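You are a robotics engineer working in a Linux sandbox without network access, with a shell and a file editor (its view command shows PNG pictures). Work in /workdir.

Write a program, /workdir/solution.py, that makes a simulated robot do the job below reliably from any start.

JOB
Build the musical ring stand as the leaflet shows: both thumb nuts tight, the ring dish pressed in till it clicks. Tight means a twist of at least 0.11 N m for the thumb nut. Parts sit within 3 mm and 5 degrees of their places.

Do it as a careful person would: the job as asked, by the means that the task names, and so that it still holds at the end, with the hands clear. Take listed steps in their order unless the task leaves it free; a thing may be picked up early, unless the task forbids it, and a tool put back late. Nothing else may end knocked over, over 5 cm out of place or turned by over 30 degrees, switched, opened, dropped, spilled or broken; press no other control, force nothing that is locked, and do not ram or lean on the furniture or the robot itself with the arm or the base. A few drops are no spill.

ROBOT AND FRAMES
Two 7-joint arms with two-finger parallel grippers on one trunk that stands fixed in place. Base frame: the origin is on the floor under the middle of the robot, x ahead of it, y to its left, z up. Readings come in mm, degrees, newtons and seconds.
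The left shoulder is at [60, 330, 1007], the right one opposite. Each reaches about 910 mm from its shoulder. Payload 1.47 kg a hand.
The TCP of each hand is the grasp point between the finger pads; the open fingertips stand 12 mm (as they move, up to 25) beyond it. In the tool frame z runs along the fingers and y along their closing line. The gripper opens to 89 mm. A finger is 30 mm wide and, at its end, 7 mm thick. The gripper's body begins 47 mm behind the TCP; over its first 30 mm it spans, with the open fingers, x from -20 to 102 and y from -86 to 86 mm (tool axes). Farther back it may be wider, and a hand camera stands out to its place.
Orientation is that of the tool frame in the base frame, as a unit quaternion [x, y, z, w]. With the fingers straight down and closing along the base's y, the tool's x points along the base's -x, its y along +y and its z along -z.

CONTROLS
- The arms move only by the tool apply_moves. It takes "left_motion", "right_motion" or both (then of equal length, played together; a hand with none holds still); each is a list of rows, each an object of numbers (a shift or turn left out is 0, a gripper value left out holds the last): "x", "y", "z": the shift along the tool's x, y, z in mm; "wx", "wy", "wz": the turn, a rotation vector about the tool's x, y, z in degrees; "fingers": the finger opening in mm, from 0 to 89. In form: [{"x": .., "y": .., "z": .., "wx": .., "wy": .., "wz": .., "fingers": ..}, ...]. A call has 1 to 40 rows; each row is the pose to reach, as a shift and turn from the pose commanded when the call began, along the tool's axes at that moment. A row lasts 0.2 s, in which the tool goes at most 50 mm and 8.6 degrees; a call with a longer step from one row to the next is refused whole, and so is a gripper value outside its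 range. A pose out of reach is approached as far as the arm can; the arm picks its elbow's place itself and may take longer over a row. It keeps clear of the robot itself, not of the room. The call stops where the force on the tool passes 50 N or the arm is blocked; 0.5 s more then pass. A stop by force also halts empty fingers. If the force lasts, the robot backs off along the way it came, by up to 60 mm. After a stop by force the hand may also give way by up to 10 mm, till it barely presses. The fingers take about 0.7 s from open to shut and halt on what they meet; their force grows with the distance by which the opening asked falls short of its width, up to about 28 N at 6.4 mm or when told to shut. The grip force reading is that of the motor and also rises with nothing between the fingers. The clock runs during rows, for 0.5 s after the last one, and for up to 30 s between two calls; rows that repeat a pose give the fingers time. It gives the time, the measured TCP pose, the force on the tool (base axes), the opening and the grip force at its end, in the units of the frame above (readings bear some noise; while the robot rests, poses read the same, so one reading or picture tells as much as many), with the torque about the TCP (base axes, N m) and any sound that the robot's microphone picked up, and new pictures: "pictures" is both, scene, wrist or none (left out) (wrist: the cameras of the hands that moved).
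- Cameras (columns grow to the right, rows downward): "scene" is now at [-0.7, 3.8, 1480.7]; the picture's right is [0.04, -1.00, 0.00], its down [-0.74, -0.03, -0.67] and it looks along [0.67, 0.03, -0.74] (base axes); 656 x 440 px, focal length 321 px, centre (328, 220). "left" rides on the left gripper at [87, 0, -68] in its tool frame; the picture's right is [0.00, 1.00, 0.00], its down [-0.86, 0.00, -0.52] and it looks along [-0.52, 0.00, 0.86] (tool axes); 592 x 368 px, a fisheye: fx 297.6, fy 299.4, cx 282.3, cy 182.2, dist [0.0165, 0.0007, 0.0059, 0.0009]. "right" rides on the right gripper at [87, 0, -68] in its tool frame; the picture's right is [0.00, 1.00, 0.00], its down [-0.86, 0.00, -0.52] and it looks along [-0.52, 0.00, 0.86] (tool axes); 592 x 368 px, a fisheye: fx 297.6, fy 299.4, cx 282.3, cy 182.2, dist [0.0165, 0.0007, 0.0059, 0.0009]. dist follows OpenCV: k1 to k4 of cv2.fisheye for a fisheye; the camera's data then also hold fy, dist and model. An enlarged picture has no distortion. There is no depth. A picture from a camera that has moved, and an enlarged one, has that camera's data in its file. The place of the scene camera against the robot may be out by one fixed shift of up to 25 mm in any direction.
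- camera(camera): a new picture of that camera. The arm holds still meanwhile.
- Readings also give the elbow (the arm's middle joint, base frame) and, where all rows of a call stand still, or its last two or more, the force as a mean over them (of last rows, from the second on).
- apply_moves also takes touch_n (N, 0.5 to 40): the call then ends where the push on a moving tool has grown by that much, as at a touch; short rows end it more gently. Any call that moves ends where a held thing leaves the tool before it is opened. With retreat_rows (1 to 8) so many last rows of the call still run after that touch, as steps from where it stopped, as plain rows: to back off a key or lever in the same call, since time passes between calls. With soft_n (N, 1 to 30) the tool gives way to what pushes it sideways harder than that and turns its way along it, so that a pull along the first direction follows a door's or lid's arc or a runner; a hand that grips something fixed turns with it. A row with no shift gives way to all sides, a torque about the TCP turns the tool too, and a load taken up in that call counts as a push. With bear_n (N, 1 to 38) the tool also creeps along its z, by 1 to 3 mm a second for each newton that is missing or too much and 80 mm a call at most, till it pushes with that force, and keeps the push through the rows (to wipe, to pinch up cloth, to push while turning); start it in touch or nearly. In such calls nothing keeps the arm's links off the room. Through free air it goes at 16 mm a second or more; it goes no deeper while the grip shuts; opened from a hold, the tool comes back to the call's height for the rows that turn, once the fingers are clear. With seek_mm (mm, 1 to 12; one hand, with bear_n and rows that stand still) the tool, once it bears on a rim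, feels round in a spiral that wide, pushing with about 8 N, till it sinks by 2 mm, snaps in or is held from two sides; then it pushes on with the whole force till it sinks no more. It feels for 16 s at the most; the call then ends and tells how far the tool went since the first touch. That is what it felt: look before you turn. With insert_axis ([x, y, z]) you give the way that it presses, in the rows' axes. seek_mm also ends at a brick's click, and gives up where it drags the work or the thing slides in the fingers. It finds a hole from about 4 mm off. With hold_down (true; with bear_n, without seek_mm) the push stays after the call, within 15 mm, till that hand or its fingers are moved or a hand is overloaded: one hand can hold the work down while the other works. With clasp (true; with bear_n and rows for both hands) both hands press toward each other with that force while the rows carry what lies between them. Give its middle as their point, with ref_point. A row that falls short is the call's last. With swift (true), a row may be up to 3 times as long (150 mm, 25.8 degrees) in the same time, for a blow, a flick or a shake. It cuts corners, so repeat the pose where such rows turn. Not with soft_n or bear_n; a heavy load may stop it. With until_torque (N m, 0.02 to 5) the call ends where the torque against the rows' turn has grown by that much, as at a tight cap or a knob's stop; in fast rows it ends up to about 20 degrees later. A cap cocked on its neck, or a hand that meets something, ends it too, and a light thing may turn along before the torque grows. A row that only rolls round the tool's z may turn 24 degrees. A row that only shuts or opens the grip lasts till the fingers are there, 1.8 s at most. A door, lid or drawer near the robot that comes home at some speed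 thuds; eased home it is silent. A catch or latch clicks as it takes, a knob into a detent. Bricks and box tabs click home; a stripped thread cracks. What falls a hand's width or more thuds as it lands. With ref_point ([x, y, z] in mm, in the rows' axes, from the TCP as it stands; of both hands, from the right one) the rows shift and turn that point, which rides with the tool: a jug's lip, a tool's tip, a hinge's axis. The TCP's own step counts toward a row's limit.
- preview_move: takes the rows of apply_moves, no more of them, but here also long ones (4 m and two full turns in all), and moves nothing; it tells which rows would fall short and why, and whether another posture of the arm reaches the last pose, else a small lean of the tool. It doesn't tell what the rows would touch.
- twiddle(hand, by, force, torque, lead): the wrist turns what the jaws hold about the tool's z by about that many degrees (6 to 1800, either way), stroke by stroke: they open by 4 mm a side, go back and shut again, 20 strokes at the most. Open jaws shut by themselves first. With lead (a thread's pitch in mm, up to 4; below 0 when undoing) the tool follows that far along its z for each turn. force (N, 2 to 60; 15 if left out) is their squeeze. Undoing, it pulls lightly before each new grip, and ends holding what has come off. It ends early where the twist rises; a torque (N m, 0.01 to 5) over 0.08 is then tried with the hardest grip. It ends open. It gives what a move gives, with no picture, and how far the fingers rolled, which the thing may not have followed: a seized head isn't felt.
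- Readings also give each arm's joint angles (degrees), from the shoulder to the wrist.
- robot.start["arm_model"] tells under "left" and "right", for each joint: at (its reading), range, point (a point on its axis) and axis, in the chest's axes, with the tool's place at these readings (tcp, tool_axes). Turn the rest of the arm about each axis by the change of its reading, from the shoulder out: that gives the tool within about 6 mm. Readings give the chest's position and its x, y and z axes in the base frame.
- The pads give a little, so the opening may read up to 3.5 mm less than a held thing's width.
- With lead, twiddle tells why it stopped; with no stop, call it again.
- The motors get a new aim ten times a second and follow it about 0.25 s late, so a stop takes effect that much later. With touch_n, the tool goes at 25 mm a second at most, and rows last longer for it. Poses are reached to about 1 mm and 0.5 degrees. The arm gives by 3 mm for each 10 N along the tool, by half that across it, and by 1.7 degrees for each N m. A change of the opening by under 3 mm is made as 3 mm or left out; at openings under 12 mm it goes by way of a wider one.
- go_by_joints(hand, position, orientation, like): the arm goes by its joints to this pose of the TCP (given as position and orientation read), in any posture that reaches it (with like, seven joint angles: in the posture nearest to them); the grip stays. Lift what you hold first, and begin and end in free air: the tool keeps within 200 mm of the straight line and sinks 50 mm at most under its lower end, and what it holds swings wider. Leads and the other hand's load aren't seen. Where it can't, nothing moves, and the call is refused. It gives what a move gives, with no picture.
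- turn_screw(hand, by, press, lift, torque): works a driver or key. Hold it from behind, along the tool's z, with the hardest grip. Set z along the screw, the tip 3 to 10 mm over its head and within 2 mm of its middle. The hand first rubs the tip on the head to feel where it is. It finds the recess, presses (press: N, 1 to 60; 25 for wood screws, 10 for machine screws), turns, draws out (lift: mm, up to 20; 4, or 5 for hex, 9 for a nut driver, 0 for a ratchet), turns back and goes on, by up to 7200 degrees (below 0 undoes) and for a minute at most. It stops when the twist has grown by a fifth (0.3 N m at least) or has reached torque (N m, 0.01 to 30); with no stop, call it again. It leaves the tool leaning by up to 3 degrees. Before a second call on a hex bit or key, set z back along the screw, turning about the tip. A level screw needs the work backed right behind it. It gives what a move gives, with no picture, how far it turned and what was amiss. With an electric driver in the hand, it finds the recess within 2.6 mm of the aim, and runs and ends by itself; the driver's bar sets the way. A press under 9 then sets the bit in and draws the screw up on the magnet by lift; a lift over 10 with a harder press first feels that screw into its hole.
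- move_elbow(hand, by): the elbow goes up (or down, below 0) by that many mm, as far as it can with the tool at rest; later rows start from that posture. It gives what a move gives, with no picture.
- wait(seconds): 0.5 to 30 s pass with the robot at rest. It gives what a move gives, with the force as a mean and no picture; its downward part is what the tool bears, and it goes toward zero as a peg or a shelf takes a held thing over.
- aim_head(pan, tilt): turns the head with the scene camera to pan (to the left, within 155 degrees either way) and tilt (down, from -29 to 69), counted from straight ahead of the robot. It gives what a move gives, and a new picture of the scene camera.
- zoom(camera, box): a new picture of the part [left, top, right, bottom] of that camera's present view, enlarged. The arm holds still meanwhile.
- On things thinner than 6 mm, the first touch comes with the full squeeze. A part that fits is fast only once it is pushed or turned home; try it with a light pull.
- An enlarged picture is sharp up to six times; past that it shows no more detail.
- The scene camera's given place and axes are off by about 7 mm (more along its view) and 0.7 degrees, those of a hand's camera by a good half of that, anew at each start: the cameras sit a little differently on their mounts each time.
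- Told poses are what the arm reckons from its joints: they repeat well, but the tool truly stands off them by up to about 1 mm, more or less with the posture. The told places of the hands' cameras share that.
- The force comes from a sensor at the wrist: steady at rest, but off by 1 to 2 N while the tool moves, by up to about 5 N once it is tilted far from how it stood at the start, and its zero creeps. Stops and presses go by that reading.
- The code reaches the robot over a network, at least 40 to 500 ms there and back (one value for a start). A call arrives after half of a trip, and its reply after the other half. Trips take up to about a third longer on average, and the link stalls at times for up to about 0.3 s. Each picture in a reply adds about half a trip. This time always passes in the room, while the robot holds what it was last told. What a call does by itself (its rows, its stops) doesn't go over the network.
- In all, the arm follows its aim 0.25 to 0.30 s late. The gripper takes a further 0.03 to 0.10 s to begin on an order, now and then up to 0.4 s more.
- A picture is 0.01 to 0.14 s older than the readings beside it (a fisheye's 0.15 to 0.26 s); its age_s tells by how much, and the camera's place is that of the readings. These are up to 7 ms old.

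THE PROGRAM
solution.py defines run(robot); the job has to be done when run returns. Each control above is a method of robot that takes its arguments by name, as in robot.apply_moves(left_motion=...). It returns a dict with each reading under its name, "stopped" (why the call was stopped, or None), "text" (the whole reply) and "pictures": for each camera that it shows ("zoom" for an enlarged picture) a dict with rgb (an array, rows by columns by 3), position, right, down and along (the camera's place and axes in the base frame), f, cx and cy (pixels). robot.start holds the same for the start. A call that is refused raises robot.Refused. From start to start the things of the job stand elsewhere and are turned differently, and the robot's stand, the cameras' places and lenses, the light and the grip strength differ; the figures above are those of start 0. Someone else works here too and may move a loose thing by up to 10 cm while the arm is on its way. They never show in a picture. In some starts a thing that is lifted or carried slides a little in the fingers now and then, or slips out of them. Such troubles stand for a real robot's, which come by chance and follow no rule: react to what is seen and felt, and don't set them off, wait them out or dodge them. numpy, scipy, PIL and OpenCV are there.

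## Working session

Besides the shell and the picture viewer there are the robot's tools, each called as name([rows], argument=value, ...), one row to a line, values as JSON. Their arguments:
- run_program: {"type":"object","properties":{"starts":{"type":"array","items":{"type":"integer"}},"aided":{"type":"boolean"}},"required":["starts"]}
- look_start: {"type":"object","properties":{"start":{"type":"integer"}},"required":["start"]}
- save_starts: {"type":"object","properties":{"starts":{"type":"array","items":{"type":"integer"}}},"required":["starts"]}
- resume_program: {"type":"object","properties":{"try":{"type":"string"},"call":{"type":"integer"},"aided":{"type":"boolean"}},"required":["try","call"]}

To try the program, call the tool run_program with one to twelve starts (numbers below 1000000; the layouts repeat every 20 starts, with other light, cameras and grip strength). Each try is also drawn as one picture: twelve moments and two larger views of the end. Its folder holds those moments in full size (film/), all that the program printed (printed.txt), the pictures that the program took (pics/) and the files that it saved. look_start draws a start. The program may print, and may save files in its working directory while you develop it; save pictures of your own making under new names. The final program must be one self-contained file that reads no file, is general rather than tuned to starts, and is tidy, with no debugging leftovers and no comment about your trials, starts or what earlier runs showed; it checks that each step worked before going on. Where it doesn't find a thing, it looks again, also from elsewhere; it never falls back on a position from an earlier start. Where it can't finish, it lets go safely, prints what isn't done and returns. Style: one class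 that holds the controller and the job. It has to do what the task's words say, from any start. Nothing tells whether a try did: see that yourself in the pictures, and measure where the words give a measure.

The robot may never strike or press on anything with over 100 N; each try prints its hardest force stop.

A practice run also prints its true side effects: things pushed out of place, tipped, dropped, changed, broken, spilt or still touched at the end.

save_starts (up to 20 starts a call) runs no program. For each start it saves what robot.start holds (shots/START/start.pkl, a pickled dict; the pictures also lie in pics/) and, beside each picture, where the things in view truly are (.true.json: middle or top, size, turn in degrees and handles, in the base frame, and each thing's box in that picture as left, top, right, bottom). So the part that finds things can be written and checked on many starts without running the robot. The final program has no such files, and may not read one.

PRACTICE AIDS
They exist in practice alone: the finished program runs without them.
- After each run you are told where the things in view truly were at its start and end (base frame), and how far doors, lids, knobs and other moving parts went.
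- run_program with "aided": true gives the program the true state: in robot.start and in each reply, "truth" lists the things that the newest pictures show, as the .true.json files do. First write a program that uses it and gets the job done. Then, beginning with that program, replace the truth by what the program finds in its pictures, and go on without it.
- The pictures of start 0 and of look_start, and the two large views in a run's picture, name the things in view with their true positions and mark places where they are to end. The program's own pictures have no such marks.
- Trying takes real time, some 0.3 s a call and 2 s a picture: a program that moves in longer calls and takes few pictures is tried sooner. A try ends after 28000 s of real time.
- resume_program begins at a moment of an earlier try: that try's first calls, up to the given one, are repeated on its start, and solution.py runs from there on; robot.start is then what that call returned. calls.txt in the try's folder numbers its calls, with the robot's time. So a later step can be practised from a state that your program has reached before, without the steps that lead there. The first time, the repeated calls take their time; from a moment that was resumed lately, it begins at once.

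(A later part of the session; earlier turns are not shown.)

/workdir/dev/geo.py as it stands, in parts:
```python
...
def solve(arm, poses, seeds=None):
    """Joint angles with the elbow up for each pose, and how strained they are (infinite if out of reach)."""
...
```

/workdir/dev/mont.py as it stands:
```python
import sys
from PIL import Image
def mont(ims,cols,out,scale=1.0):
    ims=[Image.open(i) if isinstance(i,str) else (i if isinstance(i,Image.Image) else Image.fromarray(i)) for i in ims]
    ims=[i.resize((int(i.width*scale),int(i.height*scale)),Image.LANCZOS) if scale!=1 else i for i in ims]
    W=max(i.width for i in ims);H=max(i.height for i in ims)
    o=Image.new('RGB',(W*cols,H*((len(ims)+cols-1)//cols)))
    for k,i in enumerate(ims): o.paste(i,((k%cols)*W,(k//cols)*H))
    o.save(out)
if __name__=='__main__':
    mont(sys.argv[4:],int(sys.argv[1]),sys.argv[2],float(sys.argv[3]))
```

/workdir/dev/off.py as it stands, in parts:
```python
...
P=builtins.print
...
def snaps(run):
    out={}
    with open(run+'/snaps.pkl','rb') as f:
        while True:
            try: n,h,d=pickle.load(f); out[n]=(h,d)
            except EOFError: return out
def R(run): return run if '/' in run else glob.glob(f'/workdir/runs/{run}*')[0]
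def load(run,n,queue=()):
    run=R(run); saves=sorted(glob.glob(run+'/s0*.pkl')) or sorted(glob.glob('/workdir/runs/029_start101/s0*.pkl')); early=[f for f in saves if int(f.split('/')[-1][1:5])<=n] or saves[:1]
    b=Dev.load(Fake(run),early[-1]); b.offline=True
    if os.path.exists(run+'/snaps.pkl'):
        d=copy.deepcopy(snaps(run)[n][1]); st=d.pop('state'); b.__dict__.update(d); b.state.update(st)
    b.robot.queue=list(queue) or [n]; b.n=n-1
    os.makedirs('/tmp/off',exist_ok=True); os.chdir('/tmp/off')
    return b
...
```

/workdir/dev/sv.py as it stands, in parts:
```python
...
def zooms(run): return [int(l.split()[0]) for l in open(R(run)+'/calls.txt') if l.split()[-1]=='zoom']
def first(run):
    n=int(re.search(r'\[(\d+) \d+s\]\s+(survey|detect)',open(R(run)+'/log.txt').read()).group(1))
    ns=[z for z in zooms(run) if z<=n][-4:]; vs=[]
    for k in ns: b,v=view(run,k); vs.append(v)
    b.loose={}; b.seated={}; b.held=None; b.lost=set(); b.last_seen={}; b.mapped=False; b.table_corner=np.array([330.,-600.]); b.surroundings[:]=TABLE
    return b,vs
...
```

run_program(starts=[110,111,112,113,114,115])

```text
start 110: the program ran to its end; ended at 1045 s after 589 calls; force stops 0; side effects: none; picture: runs/030_start110/film.png
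truly, at the start (base frame, mm): wooden plinth middle [694.0, 12.0, 757.0], turned -74.0 degrees; music movement middle [595.0, -255.0, 749.0], turned 94.0 degrees; pillar middle [748.0, -168.0, 803.0], turned -92.0 degrees; pillar middle [747.0, -214.0, 803.0], turned -92.0 degrees; pillar middle [746.0, -260.0, 803.0], turned -92.0 degrees; pillar middle [744.0, -306.0, 803.0], turned -92.0 degrees; long pane middle [575.0, 292.0, 774.0], turned -113.0 degrees; long pane middle [615.0, 274.0, 774.0], turned -113.0 degrees; short pane middle [561.0, 203.0, 774.0], turned -23.0 degrees; short pane middle [545.0, 166.0, 774.0], turned -23.0 degrees; wooden cover middle [822.0, 258.0, 751.0], turned 21.0 degrees; thumb nut middle [547.0, 44.0, 750.0], turned -153.0 degrees; thumb nut middle [677.0, -124.0, 750.0], turned -72.0 degrees; ring dish middle [854.0, -313.0, 773.0], turned -152.0 degrees; pane holder middle [577.0, 242.0, 749.0], turned -113.0 degrees
truly, at the end (base frame, mm): wooden plinth middle [568.0, -17.0, 757.0], turned -90.0 degrees; music movement middle [568.0, -17.0, 770.0], turned 90.0 degrees; pillar middle [611.0, -75.0, 790.0], turned 180.0 degrees; pillar middle [525.0, -75.0, 790.0], turned -179.0 degrees; pillar middle [525.0, 41.0, 790.0], turned 1.0 degrees; pillar middle [611.0, 41.0, 789.0], turned -90.0 degrees; long pane middle [525.0, -17.0, 788.0], turned 90.0 degrees; long pane middle [612.0, -17.0, 788.0], turned -90.0 degrees; short pane middle [568.0, -75.0, 788.0], turned -1.0 degrees; short pane middle [568.0, 41.0, 788.0], turned 0.0 degrees; wooden cover middle [568.0, -17.0, 827.0], turned 90.0 degrees; thumb nut middle [567.0, 20.0, 778.0], turned -109.0 degrees; thumb nut middle [568.0, -54.0, 778.0], turned 89.0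 degrees; ring dish middle [568.0, -17.0, 829.0], turned -81.0 degrees; pane holder middle [577.0, 242.0, 749.0], turned -113.0 degrees; slotted step middle [530.0, 605.0, 749.0], turned -89.0 degrees
[585] The ring stand is built: both nuts are tight and the dish has clicked in.

start 111: the program ran to its end; ended at 1229 s after 476 calls; force stops 0; side effects: none; picture: runs/030_start111/film.png
truly, at the start (base frame, mm): wooden plinth middle [549.0, 69.0, 757.0], turned -107.0 degrees; music movement middle [715.0, 249.0, 749.0], turned 92.0 degrees; pillar middle [696.0, 3.0, 803.0], turned -88.0 degrees; pillar middle [698.0, -43.0, 803.0], turned -88.0 degrees; pillar middle [700.0, -89.0, 803.0], turned -88.0 degrees; pillar middle [702.0, -135.0, 803.0], turned -88.0 degrees; long pane middle [495.0, 392.0, 774.0], turned -96.0 degrees; long pane middle [538.0, 388.0, 774.0], turned -96.0 degrees; short pane middle [507.0, 304.0, 774.0], turned -6.0 degrees; short pane middle [503.0, 264.0, 774.0], turned -6.0 degrees; wooden cover middle [723.0, 434.0, 751.0], turned -24.0 degrees; thumb nut middle [779.0, -297.0, 750.0], turned 123.0 degrees; thumb nut middle [454.0, -86.0, 750.0], turned 77.0 degrees; ring dish middle [704.0, 110.0, 773.0], turned 162.0 degrees; pane holder middle [512.0, 345.0, 749.0], turned -96.0 degrees
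truly, at the end (base frame, mm): wooden plinth middle [542.0, 41.0, 757.0], turned -93.0 degrees; music movement middle [542.0, 41.0, 770.0], turned 87.0 degrees; pillar middle [696.0, 3.0, 803.0], turned -88.0 degrees; pillar middle [698.0, -43.0, 803.0], turned -88.0 degrees; pillar middle [700.0, -89.0, 803.0], turned -88.0 degrees; pillar middle [702.0, -135.0, 803.0], turned -88.0 degrees; long pane middle [495.0, 392.0, 774.0], turned -96.0 degrees; long pane middle [538.0, 388.0, 774.0], turned -96.0 degrees; short pane middle [507.0, 304.0, 774.0], turned -6.0 degrees; short pane middle [503.0, 264.0, 774.0], turned -6.0 degrees; wooden cover middle [723.0, 434.0, 751.0], turned -24.0 degrees; thumb nut middle [663.0, -188.0, 749.0], turned -38.0 degrees; thumb nut middle [540.0, 4.0, 778.0], turned 167.0 degrees; ring dish middle [704.0, 110.0, 773.0], turned 162.0 degrees; pane holder middle [512.0, 345.0, 749.0], turned -96.0 degrees; pillar holder middle [701.0, -107.0, 757.0], turned -87.0 degrees
[53] movement slipped out of the fingers.
[82] movement slipped out of the fingers.
[135] nut 1 did not come between the fingers.
[328] nut 2 slipped out of the fingers.
[362] Trouble: it found no way there; nothing moved. Refused
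[365] nut 2 slipped out of the fingers.
[389] Trouble: found no way to handle the nut 2.
[403] Trouble: found no way to handle the nut 2.
[417] Trouble: found no way to handle the nut 2.
[430] Trouble: found no way to handle the nut 2.
[444] Trouble: found no way to handle the nut 2.
[457] Trouble: found no way to handle the nut 2.
[471] Trouble: found no way to handle the nut 2.
[471] Giving up: too many mishaps. Not done: nut 2, pillar 1, pillar 2, pillar 3, pillar 4, long pane 1, long pane 2, short pane 1, short pane 2, cover, dis

start 112: the program ran to its end; ended at 1342 s after 679 calls; force stops 0; side effects: none; picture: runs/030_start112/film.png
truly, at the start (base frame, mm): wooden plinth middle [572.0, 115.0, 757.0], turned 170.0 degrees; music movement middle [756.0, 132.0, 749.0], turned -65.0 degrees; pillar middle [710.0, 20.0, 803.0], turned -90.0 degrees; pillar middle [710.0, -26.0, 803.0], turned -90.0 degrees; pillar middle [710.0, -72.0, 803.0], turned -90.0 degrees; pillar middle [710.0, -118.0, 803.0], turned -90.0 degrees; long pane middle [496.0, 471.0, 774.0], turned -101.0 degrees; long pane middle [539.0, 463.0, 774.0], turned -101.0 degrees; short pane middle [501.0, 382.0, 774.0], turned -11.0 degrees; short pane middle [493.0, 343.0, 774.0], turned -11.0 degrees; wooden cover middle [727.0, 382.0, 751.0], turned -70.0 degrees; thumb nut middle [535.0, -183.0, 750.0], turned -67.0 degrees; thumb nut middle [550.0, -13.0, 750.0], turned 49.0 degrees; ring dish middle [823.0, -104.0, 773.0], turned 57.0 degrees; pane holder middle [509.0, 423.0, 749.0], turned -101.0 degrees
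truly, at the end (base frame, mm): wooden plinth middle [542.0, 4.0, 757.0], turned 96.0 degrees; music movement middle [542.0, 3.0, 770.0], turned -84.0 degrees; pillar middle [579.0, 66.0, 789.0], turned -174.0 degrees; pillar middle [591.0, -50.0, 789.0], turned -174.0 degrees; pillar middle [505.0, -58.0, 789.0], turned 8.0 degrees; pillar middle [494.0, 57.0, 789.0], turned -84.0 degrees; long pane middle [499.0, 0.0, 788.0], turned -84.0 degrees; long pane middle [586.0, 8.0, 788.0], turned -84.0 degrees; short pane middle [548.0, -54.0, 788.0], turned 5.0 degrees; short pane middle [537.0, 62.0, 788.0], turned 5.0 degrees; wooden cover middle [542.0, 4.0, 827.0], turned -84.0 degrees; thumb nut middle [545.0, -33.0, 778.0], turned -112.0 degrees; thumb nut middle [538.0, 41.0, 778.0], turned -114.0 degrees; ring dish middle [542.0, 3.0, 829.0], turned -113.0 degrees; pane holder middle [509.0, 423.0, 749.0], turned -101.0 degrees; pillar holder middle [710.0, -90.0, 757.0], turned -90.0 degrees
[74] movement did not come between the fingers.
[611] dish is not where it was.
[675] The ring stand is built: both nuts are tight and the dish has clicked in.

start 113: the program ran to its end; ended at 1401 s after 655 calls; force stops 0; side effects: none; picture: runs/030_start113/film.png
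truly, at the start (base frame, mm): wooden plinth middle [676.0, 100.0, 757.0], turned -177.0 degrees; music movement middle [451.0, -165.0, 749.0], turned -21.0 degrees; pillar middle [648.0, -41.0, 803.0], turned -97.0 degrees; pillar middle [642.0, -87.0, 803.0], turned -97.0 degrees; pillar middle [637.0, -133.0, 803.0], turned -97.0 degrees; pillar middle [631.0, -178.0, 803.0], turned -97.0 degrees; long pane middle [465.0, 360.0, 774.0], turned -72.0 degrees; long pane middle [507.0, 373.0, 774.0], turned -72.0 degrees; short pane middle [513.0, 283.0, 774.0], turned 18.0 degrees; short pane middle [525.0, 245.0, 774.0], turned 18.0 degrees; wooden cover middle [681.0, 386.0, 751.0], turned 89.0 degrees; thumb nut middle [502.0, -17.0, 750.0], turned -4.0 degrees; thumb nut middle [755.0, -27.0, 750.0], turned 133.0 degrees; ring dish middle [825.0, -141.0, 773.0], turned -121.0 degrees; pane holder middle [500.0, 323.0, 749.0], turned -72.0 degrees
truly, at the end (base frame, mm): wooden plinth middle [507.0, 57.0, 757.0], turned -102.0 degrees; music movement middle [507.0, 57.0, 770.0], turned -103.0 degrees; pillar middle [537.0, -9.0, 789.0], turned 168.0 degrees; pillar middle [478.0, 123.0, 789.0], turned 79.0 degrees; pillar middle [562.0, 104.0, 789.0], turned -13.0 degrees; pillar middle [453.0, 9.0, 789.0], turned -12.0 degrees; long pane middle [466.0, 66.0, 788.0], turned 77.0 degrees; long pane middle [549.0, 47.0, 788.0], turned -102.0 degrees; short pane middle [521.0, 114.0, 788.0], turned -13.0 degrees; short pane middle [495.0, 0.0, 788.0], turned -13.0 degrees; wooden cover middle [507.0, 56.0, 827.0], turned 77.0 degrees; thumb nut middle [499.0, 20.0, 778.0], turned -102.0 degrees; thumb nut middle [515.0, 93.0, 778.0], turned -110.0 degrees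; ring dish middle [507.0, 57.0, 829.0], turned -59.0 degrees; pane holder middle [500.0, 323.0, 749.0], turned -72.0 degrees; pillar holder middle [635.0, -151.0, 757.0], turned -97.0 degrees
[407] pillar 3 is not where it was.
[651] The ring stand is built: both nuts are tight and the dish has clicked in.

start 114: the program ran to its end; ended at 1088 s after 594 calls; force stops 0; side effects: none; picture: runs/030_start114/film.png
truly, at the start (base frame, mm): wooden plinth middle [706.0, -36.0, 757.0], turned 12.0 degrees; music movement middle [555.0, -272.0, 749.0], turned 133.0 degrees; pillar middle [762.0, -163.0, 803.0], turned -93.0 degrees; pillar middle [759.0, -209.0, 803.0], turned -93.0 degrees; pillar middle [757.0, -255.0, 803.0], turned -93.0 degrees; pillar middle [755.0, -301.0, 803.0], turned -93.0 degrees; long pane middle [597.0, 274.0, 774.0], turned -94.0 degrees; long pane middle [641.0, 271.0, 774.0], turned -94.0 degrees; short pane middle [613.0, 186.0, 774.0], turned -4.0 degrees; short pane middle [610.0, 146.0, 774.0], turned -4.0 degrees; wooden cover middle [787.0, 246.0, 751.0], turned 65.0 degrees; thumb nut middle [627.0, -157.0, 750.0], turned 127.0 degrees; thumb nut middle [636.0, -261.0, 750.0], turned -154.0 degrees; ring dish middle [700.0, -382.0, 773.0], turned -37.0 degrees; pane holder middle [616.0, 228.0, 749.0], turned -94.0 degrees
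truly, at the end (base frame, mm): wooden plinth middle [577.0, -4.0, 757.0], turned -3.0 degrees; music movement middle [577.0, -4.0, 770.0], turned 177.0 degrees; pillar middle [517.0, -44.0, 789.0], turned -93.0 degrees; pillar middle [633.0, -50.0, 789.0], turned 176.0 degrees; pillar middle [638.0, 36.0, 789.0], turned 177.0 degrees; pillar middle [522.0, 42.0, 789.0], turned 176.0 degrees; long pane middle [575.0, -47.0, 788.0], turned 177.0 degrees; long pane middle [580.0, 38.0, 788.0], turned 177.0 degrees; short pane middle [636.0, -7.0, 788.0], turned 87.0 degrees; short pane middle [519.0, -2.0, 788.0], turned 87.0 degrees; wooden cover middle [577.0, -4.0, 827.0], turned 177.0 degrees; thumb nut middle [614.0, -6.0, 778.0], turned 98.0 degrees; thumb nut middle [540.0, -2.0, 778.0], turned 4.0 degrees; ring dish middle [577.0, -4.0, 829.0], turned 167.0 degrees; pane holder middle [616.0, 228.0, 749.0], turned -94.0 degrees; slotted step middle [530.0, 605.0, 749.0], turned -89.0 degrees
[590] The ring stand is built: both nuts are tight and the dish has clicked in.

start 115: the program ran to its end; ended at 1292 s after 562 calls; force stops 0; side effects: none; picture: runs/030_start115/film.png
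truly, at the start (base frame, mm): wooden plinth middle [738.0, 224.0, 757.0], turned 124.0 degrees; music movement middle [496.0, -178.0, 749.0], turned -132.0 degrees; pillar middle [703.0, -3.0, 803.0], turned -88.0 degrees; pillar middle [705.0, -49.0, 803.0], turned -88.0 degrees; pillar middle [707.0, -95.0, 803.0], turned -88.0 degrees; pillar middle [708.0, -141.0, 803.0], turned -88.0 degrees; long pane middle [516.0, 428.0, 774.0], turned -90.0 degrees; long pane middle [560.0, 428.0, 774.0], turned -90.0 degrees; short pane middle [539.0, 341.0, 774.0], turned 0.0 degrees; short pane middle [539.0, 301.0, 774.0], turned 0.0 degrees; wooden cover middle [698.0, 434.0, 751.0], turned -159.0 degrees; thumb nut middle [514.0, -73.0, 750.0], turned 76.0 degrees; thumb nut middle [488.0, 192.0, 750.0], turned -135.0 degrees; ring dish middle [769.0, -10.0, 773.0], turned -51.0 degrees; pane holder middle [539.0, 383.0, 749.0], turned -90.0 degrees; slotted step middle [480.0, 805.0, 749.0], turned -89.0 degrees
truly, at the end (base frame, mm): wooden plinth middle [544.0, 10.0, 757.0], turned 93.0 degrees; music movement middle [545.0, 11.0, 770.0], turned 93.0 degrees; pillar middle [584.0, 70.0, 790.0], turned -177.0 degrees; pillar middle [591.0, -45.0, 790.0], turned -177.0 degrees; pillar middle [505.0, -50.0, 790.0], turned 4.0 degrees; pillar middle [498.0, 66.0, 790.0], turned 4.0 degrees; long pane middle [513.0, 428.0, 774.0], turned -90.0 degrees; long pane middle [539.0, 400.0, 771.0], turned -89.0 degrees; short pane middle [539.0, 339.0, 774.0], turned 0.0 degrees; short pane middle [539.0, 301.0, 774.0], turned 0.0 degrees; wooden cover middle [698.0, 434.0, 751.0], turned -159.0 degrees; thumb nut middle [546.0, -27.0, 778.0], turned -87.0 degrees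; thumb nut middle [542.0, 47.0, 778.0], turned -113.0 degrees; ring dish middle [769.0, -10.0, 773.0], turned -51.0 degrees; pane holder middle [539.0, 383.0, 749.0], turned -90.0 degrees; pillar holder middle [707.0, -113.0, 757.0], turned -88.0 degrees
[428] long pane 1 slipped out of the fingers.
[457] Trouble: found no way to handle the long pane 1.
[468] Trouble: found no way to handle the long pane 1.
[480] Trouble: found no way to handle the long pane 1.
[492] Trouble: found no way to handle the long pane 1.
[504] Trouble: found no way to handle the long pane 1.
[524] Trouble: found no way to handle the long pane 1.
[535] Trouble: found no way to handle the long pane 1.
[547] Trouble: found no way to handle the long pane 1.
[559] Trouble: found no way to handle the long pane 1.
[559] Giving up: too many mishaps. Not done: long pane 1, long pane 2, short pane 1, short pane 2, cover, dish.
```

```bash
pkill -f "sleep 60"; pkill -f "mem.txt"; sort -k2,2n /tmp/mem.txt | tail -1; cd /workdir/runs/030_start111; grep -a -v "^ z" log.txt | awk 'NR>3' | sed 's/  */ /g' | cut -c1-210 | awk '/\[(4[0-9]|[5-9][0-9]|1[0-3][0-9]|3[0-9][0-9]) /' | grep -v -E "gauge|lower|truth" | head -90
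```

```text
22:39:09 2160 384980 python3.13 382496 python3.13 366068 python3.13
[45 102s] look plinth True 0.92 [0.46 0.13]
[45 102s] route movement left pick [716. 250. 765. 92. 0.] place [544. 42. 786. 88. 0.] w 42 True 1.5s
[47 109s] look movement True 0.78 [0.49 0.05]
[51 115s] grip 42.1 27.6 [0.2, 0.0, 0.1] [ 0.22 -0.14 -0.53]
[53 119s] apply_moves left {'stopped': 'stopped in row 5 (left hand): the held thing left the tool; the comman'} F [0.4, 0.2, 0.2] T [-0.03, 0.06, 0.0] w 0.0
[73 171s] hunt movement [642. 208.] True 1.21 [709. 257. 756.] [0. 0. 1.] 9s
[73 171s] survey 13s [] [ 414. -316.] {'cover': [724.0, 434.0], 'pane holder': [512.0, 347.0], 'pillar holder': [701.0, -106.0], 'nut 1': [456.0, -72.0], 'nut 2': [771.0, -285.0], 'dish': [724.0, 65.0], 'plinth
[73 171s] route movement left pick [718. 253. 765. 91. 0.] place [544. 42. 786. 88. 0.] w 42 True 0.6s
[76 187s] look movement True 0.77 [0.75 0.08]
[80 194s] grip 42.1 27.2 [-0.1, 0.0, 0.0] [ 0.34 -0.72 -0.44]
[82 196s] apply_moves left {'stopped': 'stopped in row 1 (left hand): the held thing left the tool; the comman'} F [0.1, -0.3, -0.5] T [0.02, 0.02, 0.0] w 0.0
[104 256s] hunt movement [711. 238.] True 1.26 [709. 258. 755.] [ 0. -0.01 1. ] 8s
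[104 256s] survey 11s [] [ 414. -316.] {'cover': [724.0, 434.0], 'pane holder': [512.0, 347.0], 'pillar holder': [701.0, -106.0], 'nut 1': [456.0, -72.0], 'nut 2': [771.0, -285.0], 'dish': [724.0, 65.0], 'plint
[104 256s] route movement left pick [718. 254. 765. 88. 0.] place [544. 42. 786. 88. 0.] w 42 True 0.3s
[106 267s] look movement True 0.79 [0.62 0.09]
[110 274s] grip 42.1 27.8 [0.7, -0.3, -0.2] [ 0.59 -0.2 -0.51]
[125 293s] inspect movement 0.76 [ 0.21 -0.26 0.07 -0.01 -0.34 0.21]
[125 293s] === saved movement
[125 293s] route nut 1 right pick [ 450. -98. 769. -104. -18.] place [ 594. -192. 771. -90. 60.] w 21.1 False 17.4s
[128 319s] look nut 1 True 0.79 [1.24 0.88]
[132 326s] grip 0.0 22.5 [0.0, -0.3, 0.3] [-0.12 0.1 0.82]
[301 687s] look nut 2 True 0.78 [0.08 0.61]
[305 694s] grip 19.5 27.8 [1.1, 0.2, 1.5] [ 0.81 0.06 -0.43]
[316 711s] look nut 2 True 0.84 [1.26 0. ]
[316 711s] route nut 2 left pick [ 621. -77. 784. -150. 0.] place [544. 78. 814. 57. 0.] w 21.1 True 0.7s
[322 731s] look nut 2 True 0.87 [0.67 0. ]
[326 737s] grip 19.5 27.7 [0.1, 0.2, 0.5] [ 0.44 -0.1 -0.56]
[328 740s] apply_moves left {'stopped': 'stopped in row 5 (left hand): the held thing left the tool; the comman'} F [0.1, -0.1, 1.7] T [0.0, -0.01, 0.02] w 0.0
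[351 797s] hunt nut 2 [602. -56.] True 1.10 [ 644. -112. 753.] [-0.03 0.02 -1. ] 4s
[351 797s] survey 7s [] [ 414. -316.] {'cover': [724.0, 434.0], 'pane holder': [512.0, 347.0], 'pillar holder': [701.0, -106.0], 'dish': [724.0, 65.0], 'plinth': [542.0, 41.0], 'nut 2': [644.0, -112.0]}
[351 797s] route nut 2 right pick [ 644. -112. 783. -7. 0.] place [ 594. -179. 767. -90. 66.] w 14 True 2.0s
[354 812s] look nut 2 True 0.74 [0.48 0. ]
[358 818s] grip 13.3 27.7 [0.1, -0.1, 0.8] [-0.26 0.63 0.62]
[361 826s] short right [ 594. -178.53 785.4 ] [ 596.8 -176.1 828.5] [43.26 8.97] [175.4, -95.2, -88.7, 81.6, -136.7, 147.6, 139.0] None
[362 827s] short right [ 596.8 -176.1 1000. ] [ 595.9 -178.2 936.3] [63.74 0.41] [175.3, -79.7, -89.7, 80.8, -122.6, 148.1, 137.1] None
[362 827s] swing right [175.3, -79.7, -89.7, 80.8, -122.6, 148.1, 137.1] [ 594. -178.53 940. ] None
[365 832s] apply_moves right {'stopped': 'stopped in row 13 (right hand): the held thing left the tool; the comm', 'heard': 'thud'} F [0.1, -0.2, 0.6] T [0.06, 0.05, 0.0] w 0.0
[389 894s] hunt nut 2 [ 640. -148.] True 1.19 [ 663. -188. 749.] [-0.98 -0.12 0.18] 4s
[389 894s] survey 7s [] [ 414. -316.] {'cover': [724.0, 434.0], 'pane holder': [512.0, 347.0], 'pillar holder': [701.0, -106.0], 'dish': [724.0, 65.0], 'plinth': [542.0, 41.0], 'nut 2': [665.0, -175.0]}
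[389 894s] route nut 2 None
```

```bash
cd /workdir/runs/030_start111; sed -n '50,54p;78,83p;325,329p;357,366p' calls.txt | cut -c1-260; ls | grep -E "o03[89]|o0128|o0132|o01[345]"| tr '\n' ' '; cd ../030_start115; ls | grep -E "o04[2-6]" | tr '\n' ' '; grep -a -E "^\[(42[0-9]|45[0-9]) " log.txt | cut -c1-200 | grep -v survey; python3 /workdir/dev/mont.py 1 /tmp/m.png 0.8 ../030_start111/o0389_huntnut2.jpg o0457_hunt*.jpg
```

```text
50 113.8 s apply_moves
51 115.4 s apply_moves
52 116.9 s apply_moves
53 118.7 s apply_moves
54 119.7 s apply_moves
78 191.1 s apply_moves
79 192.4 s apply_moves
80 193.9 s apply_moves
81 195.4 s apply_moves
82 196.3 s apply_moves
83 197.3 s apply_moves
325 735.9 s apply_moves
326 737.0 s apply_moves
327 738.5 s apply_moves
328 740.0 s apply_moves
329 741.0 s apply_moves
357 816.6 s apply_moves
358 817.6 s apply_moves
359 819.0 s apply_moves
360 824.3 s apply_moves
361 825.5 s apply_moves
362 826.8 s apply_moves
363 827.7 s apply_moves
364 828.6 s apply_moves
365 831.9 s apply_moves
366 832.7 s apply_moves
o0128_looknut1.jpg o0156_huntnut1.jpg o0156_survey.jpg o0159_looknut1.jpg o0389_huntnut2.jpg o0389_survey.jpg o0422_looklongpane1.jpg o0449_huntlongpane1.jpg o0457_huntlongpane2.jpg o0457_survey.jpg o0468_survey.jpg [422 818s]   look long pane 1 True 0.95 [0.21 0.62]
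[426 825s]   grip 4.0 25.2 [-0.2, 0.2, 0.3] [ 1.16 -0.04 -0.53]
[428 829s]   apply_moves left {'stopped': 'stopped in row 7 (left hand): the held thing left the tool; the comman'} F [0.1, 0.0, 0.1] T [-0.03, 0.03, 0.0] w 0.0
[457 925s] hunt long pane 2 [501. 440.] True 1.01 [510. 428. 776.] [0.01 0.04 1.  ]  11s
[457 925s]   truth []
[457 925s] route long pane 1 None
```

View /tmp/m.png

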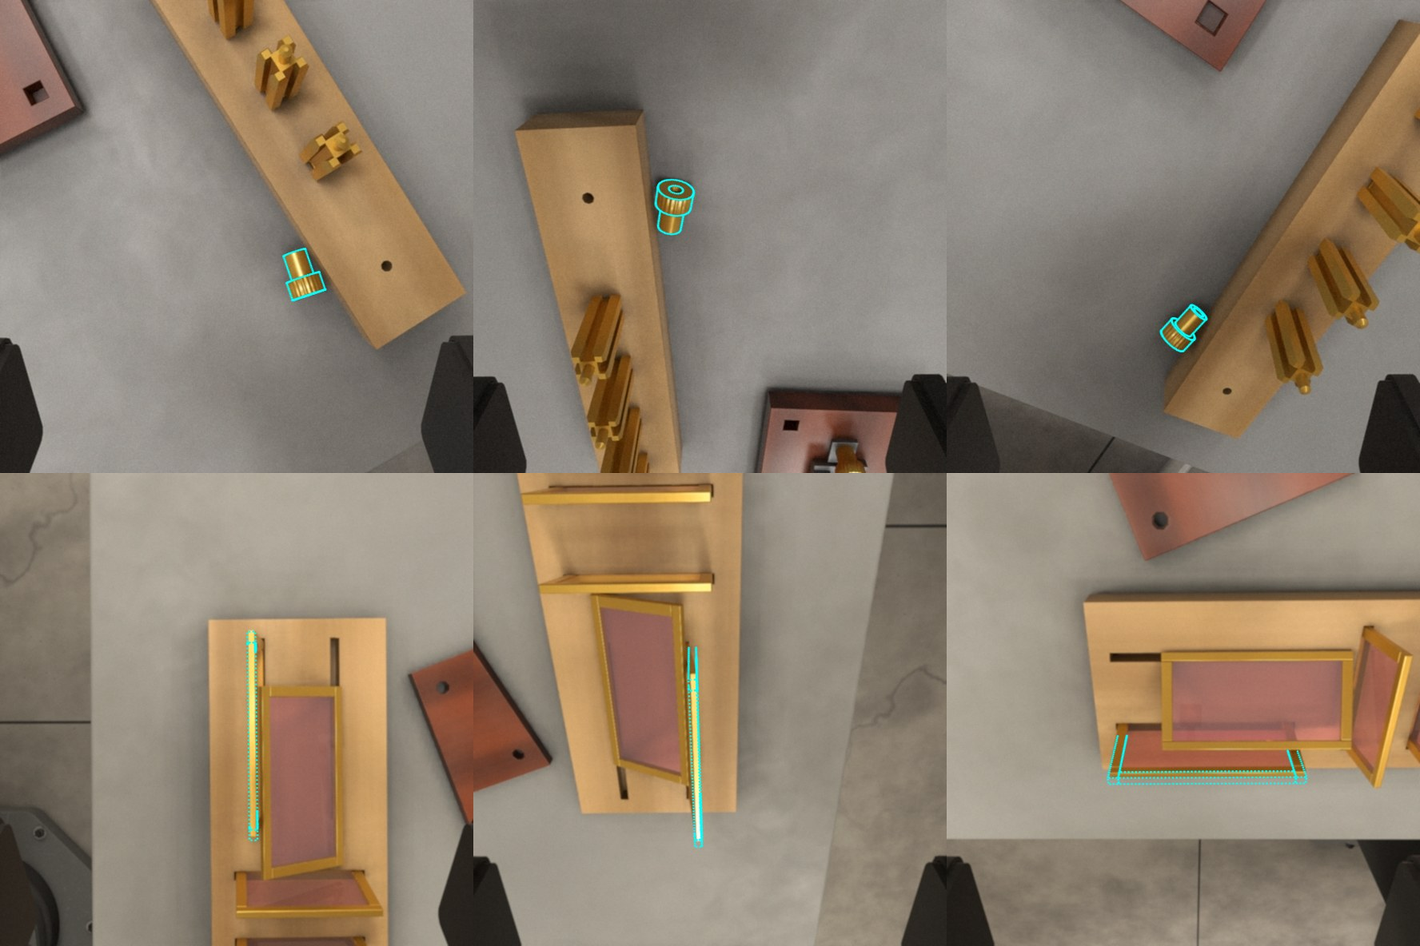

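```bash
cd /workdir/runs; for r in 028_start1 028_start9 028_start2; do echo == $r; grep -a -E "pane|Trouble|FAILED|lower|grip" $r/log.txt | sed 's/  */ /g' | grep -v -E "survey|truth|detect" | awk -F'[][ ]' '($2>=660 && $2<=1120) || !/^\[/' | awk '/pane/{p=1} p' | cut -c1-135 | grep -v -E "gauge .* plinth|look .* True" | head -36; done
```

```text
== 028_start1
Trouble: the long pane 1 was dropped on purpose at 1/12.
[684 1576s] hunt long pane 1 [473. 310.] True 0.95 [498. 375. 773.] [ 0. -0. -1.] 6s
[684 1576s] route long pane 1 left pick [498. 375. 807. 92. 0.] place [459. 61. 821. -0. 0.] w 4 True 0.3s
[691 1596s] grip 4.0 25.8 [0.1, -0.6, 0.1] [ 0.97 0.32 -0.64]
[702 1615s] lower 0.1 [-1.1, 0.1, 4.2]
[707 1619s] inspect long pane 1 0.72 [ 0.04 0.05 -0.21 -0.01 -0.09 -0.18]
[707 1619s] === saved long pane 1
[707 1619s] route long pane 2 left pick [455. 373. 807. -88. 0.] place [460. 147. 820. -0. 0.] w 4 True 0.3s
[714 1633s] grip 4.0 25.9 [0.3, -0.8, 0.0] [-0.66 0.21 -1.08]
Trouble: the long pane 2 was dropped on purpose at 11/14.
[737 1717s] hunt long pane 2 [445. 160.] True 1.08 [451. 190. 746.] [-0. 0.98 0.22] 6s
[737 1717s] route long pane 2 None
Trouble: found no way to handle the long pane 2.
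[756 1804s] hunt long pane 2 [455. 170.] True 1.04 [451. 190. 746.] [-0.01 0.98 0.21] 6s
[756 1804s] route long pane 2 None
Trouble: found no way to handle the long pane 2.
[775 1891s] hunt long pane 2 [461. 207.] True 1.00 [451. 190. 746.] [-0. 0.98 0.21] 6s
[775 1891s] route long pane 2 None
Trouble: found no way to handle the long pane 2.
[794 1978s] hunt long pane 2 [432. 183.] True 0.80 [451. 190. 748.] [-0. 1. 0.09] 5s
[794 1978s] route long pane 2 None
Trouble: found no way to handle the long pane 2.
FAILED long pane 2
[794 1978s] route short pane 1 left pick [482. 247. 808. 3. 0.] place [518. 104. 821. 90. 0.] w 4 True 0.3s
[800 1999s] grip 4.0 25.9 [0.2, -1.0, 0.1] [ 0.76 -0.5 -0.47]
Trouble: the short pane 1 was dropped on purpose at 5/13.
[823 2083s] hunt short pane 1 [491. 163.] True 1.04 [495. 219. 758.] [-0.02 0.91 -0.42] 4s
[823 2083s] route short pane 1 None
Trouble: found no way to handle the short pane 1.
[834 2114s] route short pane 1 left pick [483. 246. 808. 2. 0.] place [518. 103. 821. 90. 0.] w 4 True 0.4s
[837 2155s] look short pane 1 False 0.56 [0. 0.]
Trouble: the short pane 1 is not where it was.
[858 2237s] hunt short pane 1 [493. 263.] False 0.59 [485. 240. 776.] [ 1. -0.05 0.05] 5s
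[858 2237s] route short pane 1 left pick [464. 166. 794. 179. -15.] place [668. 187. 797. -90. 75.] w 4 False 4.7s
[861 2257s] look short pane 1 False 0.44 [0. 0.]
Trouble: the short pane 1 is not where it was.
== 028_start9
[828 2386s] route long pane 1 left pick [504. 273. 808. 69. 0.] place [508. 35. 821. 29. 0.] w 4 True 0.3s
[834 2398s] grip 4.0 25.8 [0.9, 0.1, 0.4] [ 0.85 0.67 -0.24]
Trouble: the long pane 1 was dropped on purpose at 7/10.
[859 2493s] hunt long pane 1 [493. 48.] True 1.01 [502. 76. 750.] [ 0.01 0.91 -0.42] 5s
[859 2493s] route long pane 1 None
Trouble: found no way to handle the long pane 1.
[878 2586s] hunt long pane 1 [505. 57.] False 0.37 [491. 90. 788.] [ 0.99 0.13 -0.01] 5s
[878 2586s] route long pane 1 left pick [ 495. 46. 801. -152. 0.] place [509. 37. 822. 29. 0.] w 4 True 0.3s
[884 2630s] grip 0.0 22.9 [0.0, -0.5, 0.5] [-0.99 -0.05 -0.94]
Trouble: the long pane 1 did not come between the fingers.
[909 2725s] hunt long pane 1 [503. 64.] False 0.36 [483. 87. 788.] [ 0.99 0.11 -0.02] 5s
[909 2725s] route long pane 1 left pick [549. 125. 801. 29. -45.] place [502. 31. 824. 29. 45.] w 4 True 0.3s
[912 2762s] look long pane 1 False 0.32 [0. 0.]
Trouble: the long pane 1 is not where it was.
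[933 2847s] hunt long pane 1 [499. 101.] True 1.03 [502. 76. 750.] [-0. 0.91 -0.42] 6s
[933 2847s] route long pane 1 None
Trouble: found no way to handle the long pane 1.
FAILED long pane 1
[933 2847s] route long pane 2 left pick [ 464. 289. 807. -111. 0.] place [509. 36. 822. 29. 0.] w 4 True 0.5s
[940 2874s] grip 4.0 25.5 [0.0, -0.5, 0.6] [-0.42 -0.09 -0.34]
[951 2898s] lower 0.3 [-1.7, -0.2, 4.1]
[956 2903s] inspect long pane 2 0.75 [-0.1 -1.34 -0.26 -1.17 0.3 0.28]
[956 2903s] === saved long pane 2
[956 2903s] route short pane 1 left pick [439. 162. 807. -21. 0.] place [580. 26. 821. 119. 0.] w 4 True 0.4s
[962 2917s] grip 4.0 26.1 [-0.2, -0.6, 0.3] [ 0.83 -0.59 0.32]
Trouble: the short pane 1 was dropped on purpose at 11/17.
[987 3011s] hunt short pane 1 [554. 49.] True 0.91 [509. 161. 753.] [ 0.16 -0.93 -0.34] 5s
[987 3011s] route short pane 1 left pick [517. 157. 772. 133. -9.] place [698. -31. 766. -90. 60.] w 75 False 4.8s
[994 3038s] grip 75.6 27.7 [-0.4, -0.7, 3.1] [-0.51 0.8 -1.59]
[999 3052s] gauge short pane 1 1 share 0.76 mono inhand [-1.9 0.29 -0.5 0.84 -3.77 -0.03]
[1002 3057s] lower 1.0 [-0.1, 0.1, 1.9]
[1006 3062s] look short pane 1 False 0.28 [0. 0.]
Trouble: the short pane 1 is not where it was.
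[1027 3149s] hunt short pane 1 [701. -72.] True 0.86 [699. -78. 740.] [-0.02 1. -0.01] 6s
[1037 3186s] hunt short pane 2 [457. 180.] True 0.94 [453. 203. 772.] [0.01 0.14 0.99] 6s
[1037 3186s] route short pane 1 left pick [699. -79. 763. 90. -30.] place [698. -31. 766. -90. 60.] w 75 False 6.1s
== 028_start2
[699 1621s] route long pane 1 left pick [556. 265. 807. 84. 0.] place [533. 37. 822. -6. 0.] w 4 True 0.3s
[707 1640s] grip 4.1 25.4 [0.5, -0.3, 0.1] [ 0.32 0.31 -0.73]
[718 1661s] lower -0.3 [-0.9, 0.5, 3.6]
[723 1666s] inspect long pane 1 0.68 [-0.62 -0.26 -0.19 0.42 -0.27 0.19]
[723 1666s] === saved long pane 1
[723 1666s] route long pane 2 left pick [512. 270. 807. 84. 0.] place [525. -47. 821. -6. 0.] w 4 True 0.3s
[729 1679s] grip 4.1 25.8 [0.1, -0.6, 0.2] [-0.51 -0.78 -0.33]
Trouble: the long pane 2 was dropped on purpose at 7/12.
[752 1763s] hunt long pane 2 [509. -34.] False 0.47 [520. 105. 766.] [ 0.04 -0.18 -0.98] 6s
[761 1802s] hunt long pane 2 [472. 110.] True 0.93 [515. 86. 741.] [0.01 1. 0. ] 6s
[761 1802s] route long pane 2 None
Trouble: found no way to handle the long pane 2.
[781 1898s] hunt long pane 2 [519. 67.] True 0.92 [515. 86. 740.] [ 0.01 1. -0.01] 6s
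[781 1898s] route long pane 2 None
Trouble: found no way to handle the long pane 2.
[800 1986s] hunt long pane 2 [525. 103.] True 0.90 [515. 86. 741.] [-0.01 1. 0. ] 6s
[800 1986s] route long pane 2 None
Trouble: found no way to handle the long pane 2.
[811 2021s] route long pane 2 left pick [516. 269. 807. 84. 0.] place [524. -48. 822. -5. 0.] w 4 True 0.7s
[815 2061s] look long pane 2 False 0.64 [0. 0.]
Trouble: the long pane 2 is not where it was.
FAILED long pane 2
[815 2061s] route short pane 1 left pick [524. 141. 807. -6. 0.] place [471. 1. 822. 85. 0.] w 4 True 0.7s
[821 2073s] grip 4.1 25.9 [0.2, -1.3, 0.1] [ 0.02 0.28 -0.08]
Trouble: the short pane 1 was dropped on purpose at 4/13.
[847 2167s] hunt short pane 1 [479. 77.] False 0.67 [530. 84. 742.] [ 0.04 -1. -0.03] 6s
[855 2200s] hunt short pane 1 [471. 110.] False 0.61 [530. 84. 746.] [ 0.15 -0.99 -0.01] 5s
[863 2227s] hunt short pane 1 [473. 85.] False 0.61 [500. 87. 741.] [ 0.01 -1. 0.05] 5s
Trouble: the short pane 1 is not to be seen.
[885 2319s] hunt short pane 1 [497. 44.] False 0.56 [530. 83. 742.] [ 0. -0.99 -0.15] 5s
[885 2319s] route short pane 1 left pick [575. 104. 794. -6. -15.] place [668. 333. 797. 90. 75.] w 4 False 4.0s
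[891 2359s] grip 0.0 22.8 [0.6, -1.0, -0.1] [-0.75 1.08 -0.17]
Trouble: the short pane 1 did not come between the fingers.
[914 2444s] hunt short pane 1 [555. 126.] False 0.67 [530. 84. 742.] [ 0.03 -1. -0.03] 5s
[921 2484s] hunt short pane 1 [925. -32.] False 0.00 [774. 103. 776.] [ 0.23 0.32 -0.92] 3s
[927 2499s] hunt short pane 1 [924. -59.] False 0.03 [ 777. -165. 779.] [ 0.99 0.02 -0.14] 5s
```

```bash
cd /workdir/dev; export OPENBLAS_NUM_THREADS=1; cat > /tmp/t3.py <<'E'
import sys; sys.path.insert(0,'/workdir/dev')
from off import *
for run in sys.argv[1:]:
    S=snaps(R(run)); b=load(run,min(S)); out=[]; worst=0
    for n,(h,d) in S.items():
        j=np.array(d['state'][h+'_joint angles']); s=solve(b.arms[h],d['aim'][h][None])[0][0]; e=np.abs(j-s)[:6].max(); worst=max(worst,e)
        if e>45: out.append(f"{n}{h[0]}:{e:.0f}")
        if run.endswith('111') and h=='right' and 290<n<360: P(n,j.round(),s.round())
    P(run,round(worst),len(out),'/',len(S),*out[:14])
E
python3 /tmp/t3.py 030_start110 030_start111 030_start112 030_start113 030_start114 030_start115
```

```text
030_start110 37 0 / 143
292 [ 53.  26. -29. 120.  16.  39.  75.] [ 25.  22.  -0. 120.  -4.  38.  88.]
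299 [ 57.  16. -33. 117.   7.  49.  80.] [ 26.  13.   0. 117.  -4.  49.  88.]
301 [ 35.  22. -27. 110.  39.  66.  50.] [ 11.  20.  -0. 111.  30.  62.  56.]
309 [ 24.  38.  -5. 130. -16. -39.   8.] [ 19.  37.   0. 131. -12. -38.   3.]
316 [ 20.  20.  -3. 141. -20. -30.  11.] [ 17.  20.   1. 141. -18. -29.   8.]
340 [ 131.   25. -114.  108.   16.   56.   14.] [ 30.  -7.   0. 108. -17.  56.  37.]
342 [ 123.   29. -138.  119.   30.   57.  -24.] [ -3. -20.  -0. 121.   2.  51.  -3.]
344 [ 135.  -19. -110.  119.    3.   30.  -42.] [ 21.   7.   0. 117.  33.  36. -63.]
347 [ 160.  -31. -127.   90.  -26.   72.  127.] [ 21.  22.   0.  91.  -0.  68. 111.]
351 [158. -53. -96.  89. -53.  86. -86.] [  33.   20.    0.   93.   -0.   67. -117.]
354 [ 160.  -52. -118.   80.  -46.   75.   52.] [20. 34.  0. 83.  0. 62. 28.]
030_start111 140 23 / 110 340r:114 342r:138 344r:114 347r:139 351r:125 354r:140 378r:121 380r:119 382r:123 385r:137 389r:132 401r:103 403r:109 415r:113
030_start112 114 35 / 168 150l:50 153l:50 241l:50 242r:47 271l:53 278l:49 285l:49 292l:49 299l:48 306l:49 313l:49 320l:49 327l:47 343l:51
030_start113 154 1 / 153 253l:154
030_start114 175 1 / 138 82r:175
030_start115 46 2 / 133 475l:46 511l:46
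```

```bash
cd /workdir/runs; f(){ grep -a -E "^\[($2) " $1/log.txt | sed 's/  */ /g' | grep -E "hunt|look|route|detect|gauge|lower" | cut -c1-150; }; f 030_start111 "156"; f 030_start112 "6[0-9]|7[0-9]|9[0-9]|59[0-9]|6[0-3][0-9]"; f 030_start113 "40[0-9]|4[23][0-9]"; ls 030_start112/o061* 030_start113/o040*
```

```text
[156 383s] hunt nut 1 [439. -73.] True 1.20 [ 441. -157. 749.] [-0.98 -0. 0.21] 5s
[156 383s] route nut 1 right pick [ 440. -169. 769. -92. -27.] place [ 580. -132. 770. 90. 50.] w 21.1 False 16.7s
[60 148s] lower -0.5 [0.6, 0.3, -2.2]
[64 152s] look plinth True 0.90 [1.22 0.07]
[64 152s] route movement left pick [757. 129. 767. 115. -10.] place [545. 1. 787. 96. -10.] w 42 True 0.5s
[67 160s] look movement True 0.70 [1.46 0.02]
[98 235s] hunt movement [749. 147.] True 1.16 [691. 120. 754.] [-0. -0. 1.] 8s
[98 235s] route movement left pick [681. 120. 765. 118. 0.] place [544. 6. 785. 96. 0.] w 42 True 0.3s
[591 1158s] lower -0.2 [-0.3, -0.4, -0.9]
[595 1162s] look dish True 0.79 [4.75 2.27]
[595 1162s] route dish right pick [ 615. -191. 771. -62. -31.] place [ 606. -179. 791. -60. 18.] w 15.8 False 2.2s
[597 1169s] look dish True 0.81 [1.92 0.46]
[604 1182s] gauge dish 1 share 0.55 mono inhand [-1.63 -0.06 2.06 0. -0.59 0.18]
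[607 1187s] lower -0.5 [-0.2, -0.4, -0.6]
[611 1192s] look dish False 0.64 [0. 0.]
[633 1247s] hunt dish [ 585. -155.] True 0.86 [ 603. -167. 765.] [0.96 0.02 0.29] 5s
[633 1247s] route dish right pick [ 613. -181. 792. 124. -3.] place [544. -14. 868. -84. -75.] w 15.8 True 0.5s
[636 1260s] look dish True 0.66 [1.74 1.21]
[404 865s] route pillar 3 right pick [ 636. -146. 829. 84. 0.] place [562. 104. 816. -13. 0.] w 17 True 0.4s
[407 874s] look pillar 3 False 0.42 [0. 0.]
[430 939s] hunt pillar 3 [ 621. -133.] True 1.20 [ 637. -133. 802.] [0. 0. 1.] 7s
[430 939s] route pillar 3 right pick [ 637. -133. 829. -95. 0.] place [562. 104. 816. -13. 0.] w 17 True 0.4s
[434 958s] look pillar 3 True 0.91 [0.6 1.59]
030_start112/o0611_lookdish.jpg
030_start113/o0404_inspectpillar2.jpg
030_start113/o0407_lookpillar3.jpg
```

```bash
cd /workdir/runs; python3 /workdir/dev/mont.py 4 /tmp/m.png 0.75 030_start112/o0595_lookdish.jpg 030_start112/o0611_lookdish.jpg 030_start112/o0636_lookdish.jpg 030_start113/o0407_lookpillar3.jpg; grep -a -E "^\[(3[0-9]|4[0-9]) " 030_start113/log.txt | head -3 | cut -c1-300; grep -a -E "route pillar" 030_start113/log.txt | cut -c1-100
```

```text
[36 108s] hunt pillar 1 [648. -41.] True 1.20 [648. -41. 802.] [-0.  0.  1.]  6s
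[36 108s]   truth []
[36 108s] === saved survey
[358 778s] route pillar 1 right pick [648. -41. 829.  84.  -0.] place [535.  -8. 815. -13.   0.] w 1
[381 824s] route pillar 2 right pick [ 630. -193.  829.  -96.    0.] place [452.  10. 816. -13.   0.
[383 831s] route pillar 2 right pick [ 631. -182.  829.  -98.   -0.] place [452.  10. 816. -13.   0.
[404 865s] route pillar 3 right pick [ 636. -146.  829.   84.    0.] place [562. 104. 816. -13.   0.
[430 939s] route pillar 3 right pick [ 637. -133.  829.  -95.    0.] place [562. 104. 816. -13.   0.
[453 989s] route pillar 4 right pick [ 641. -101.  829.   84.    0.] place [478. 123. 816. 167.   0.
[456 999s] route pillar 4 right pick [642. -87. 829.  -7.  -0.] place [478. 123. 816. 167.   0.] w 1
```

View /tmp/m.png

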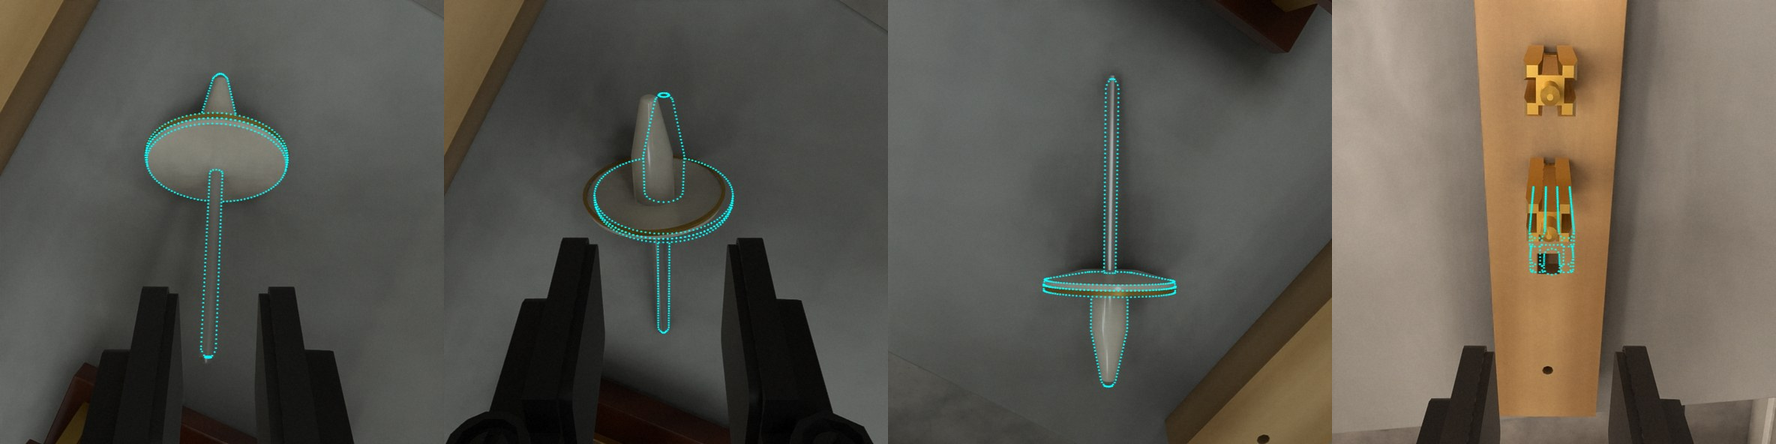

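```bash
cd /workdir/dev; export OPENBLAS_NUM_THREADS=1; for k in 110 111 112 113 114 115; do cp /workdir/runs/030_start$k/s00*_survey.pkl lay/$((k%20)).pkl; done; sed -i "s/(survey|detect)',open/(survey|detect|hunt)',open/" sv.py; cat > /tmp/t4.py <<'E'
import sys; sys.path.insert(0,'/workdir/dev')
from sv import *
run='030_start113'; P(zooms(run)[:16])
E
python3 /tmp/t4.py; python3 mont.py 1 /tmp/m.png 0.8 /workdir/runs/030_start113/o0036_survey.jpg
```

```text
[5, 7, 9, 12, 14, 16, 20, 22, 25, 27, 29, 32, 36, 38, 46, 53]
```

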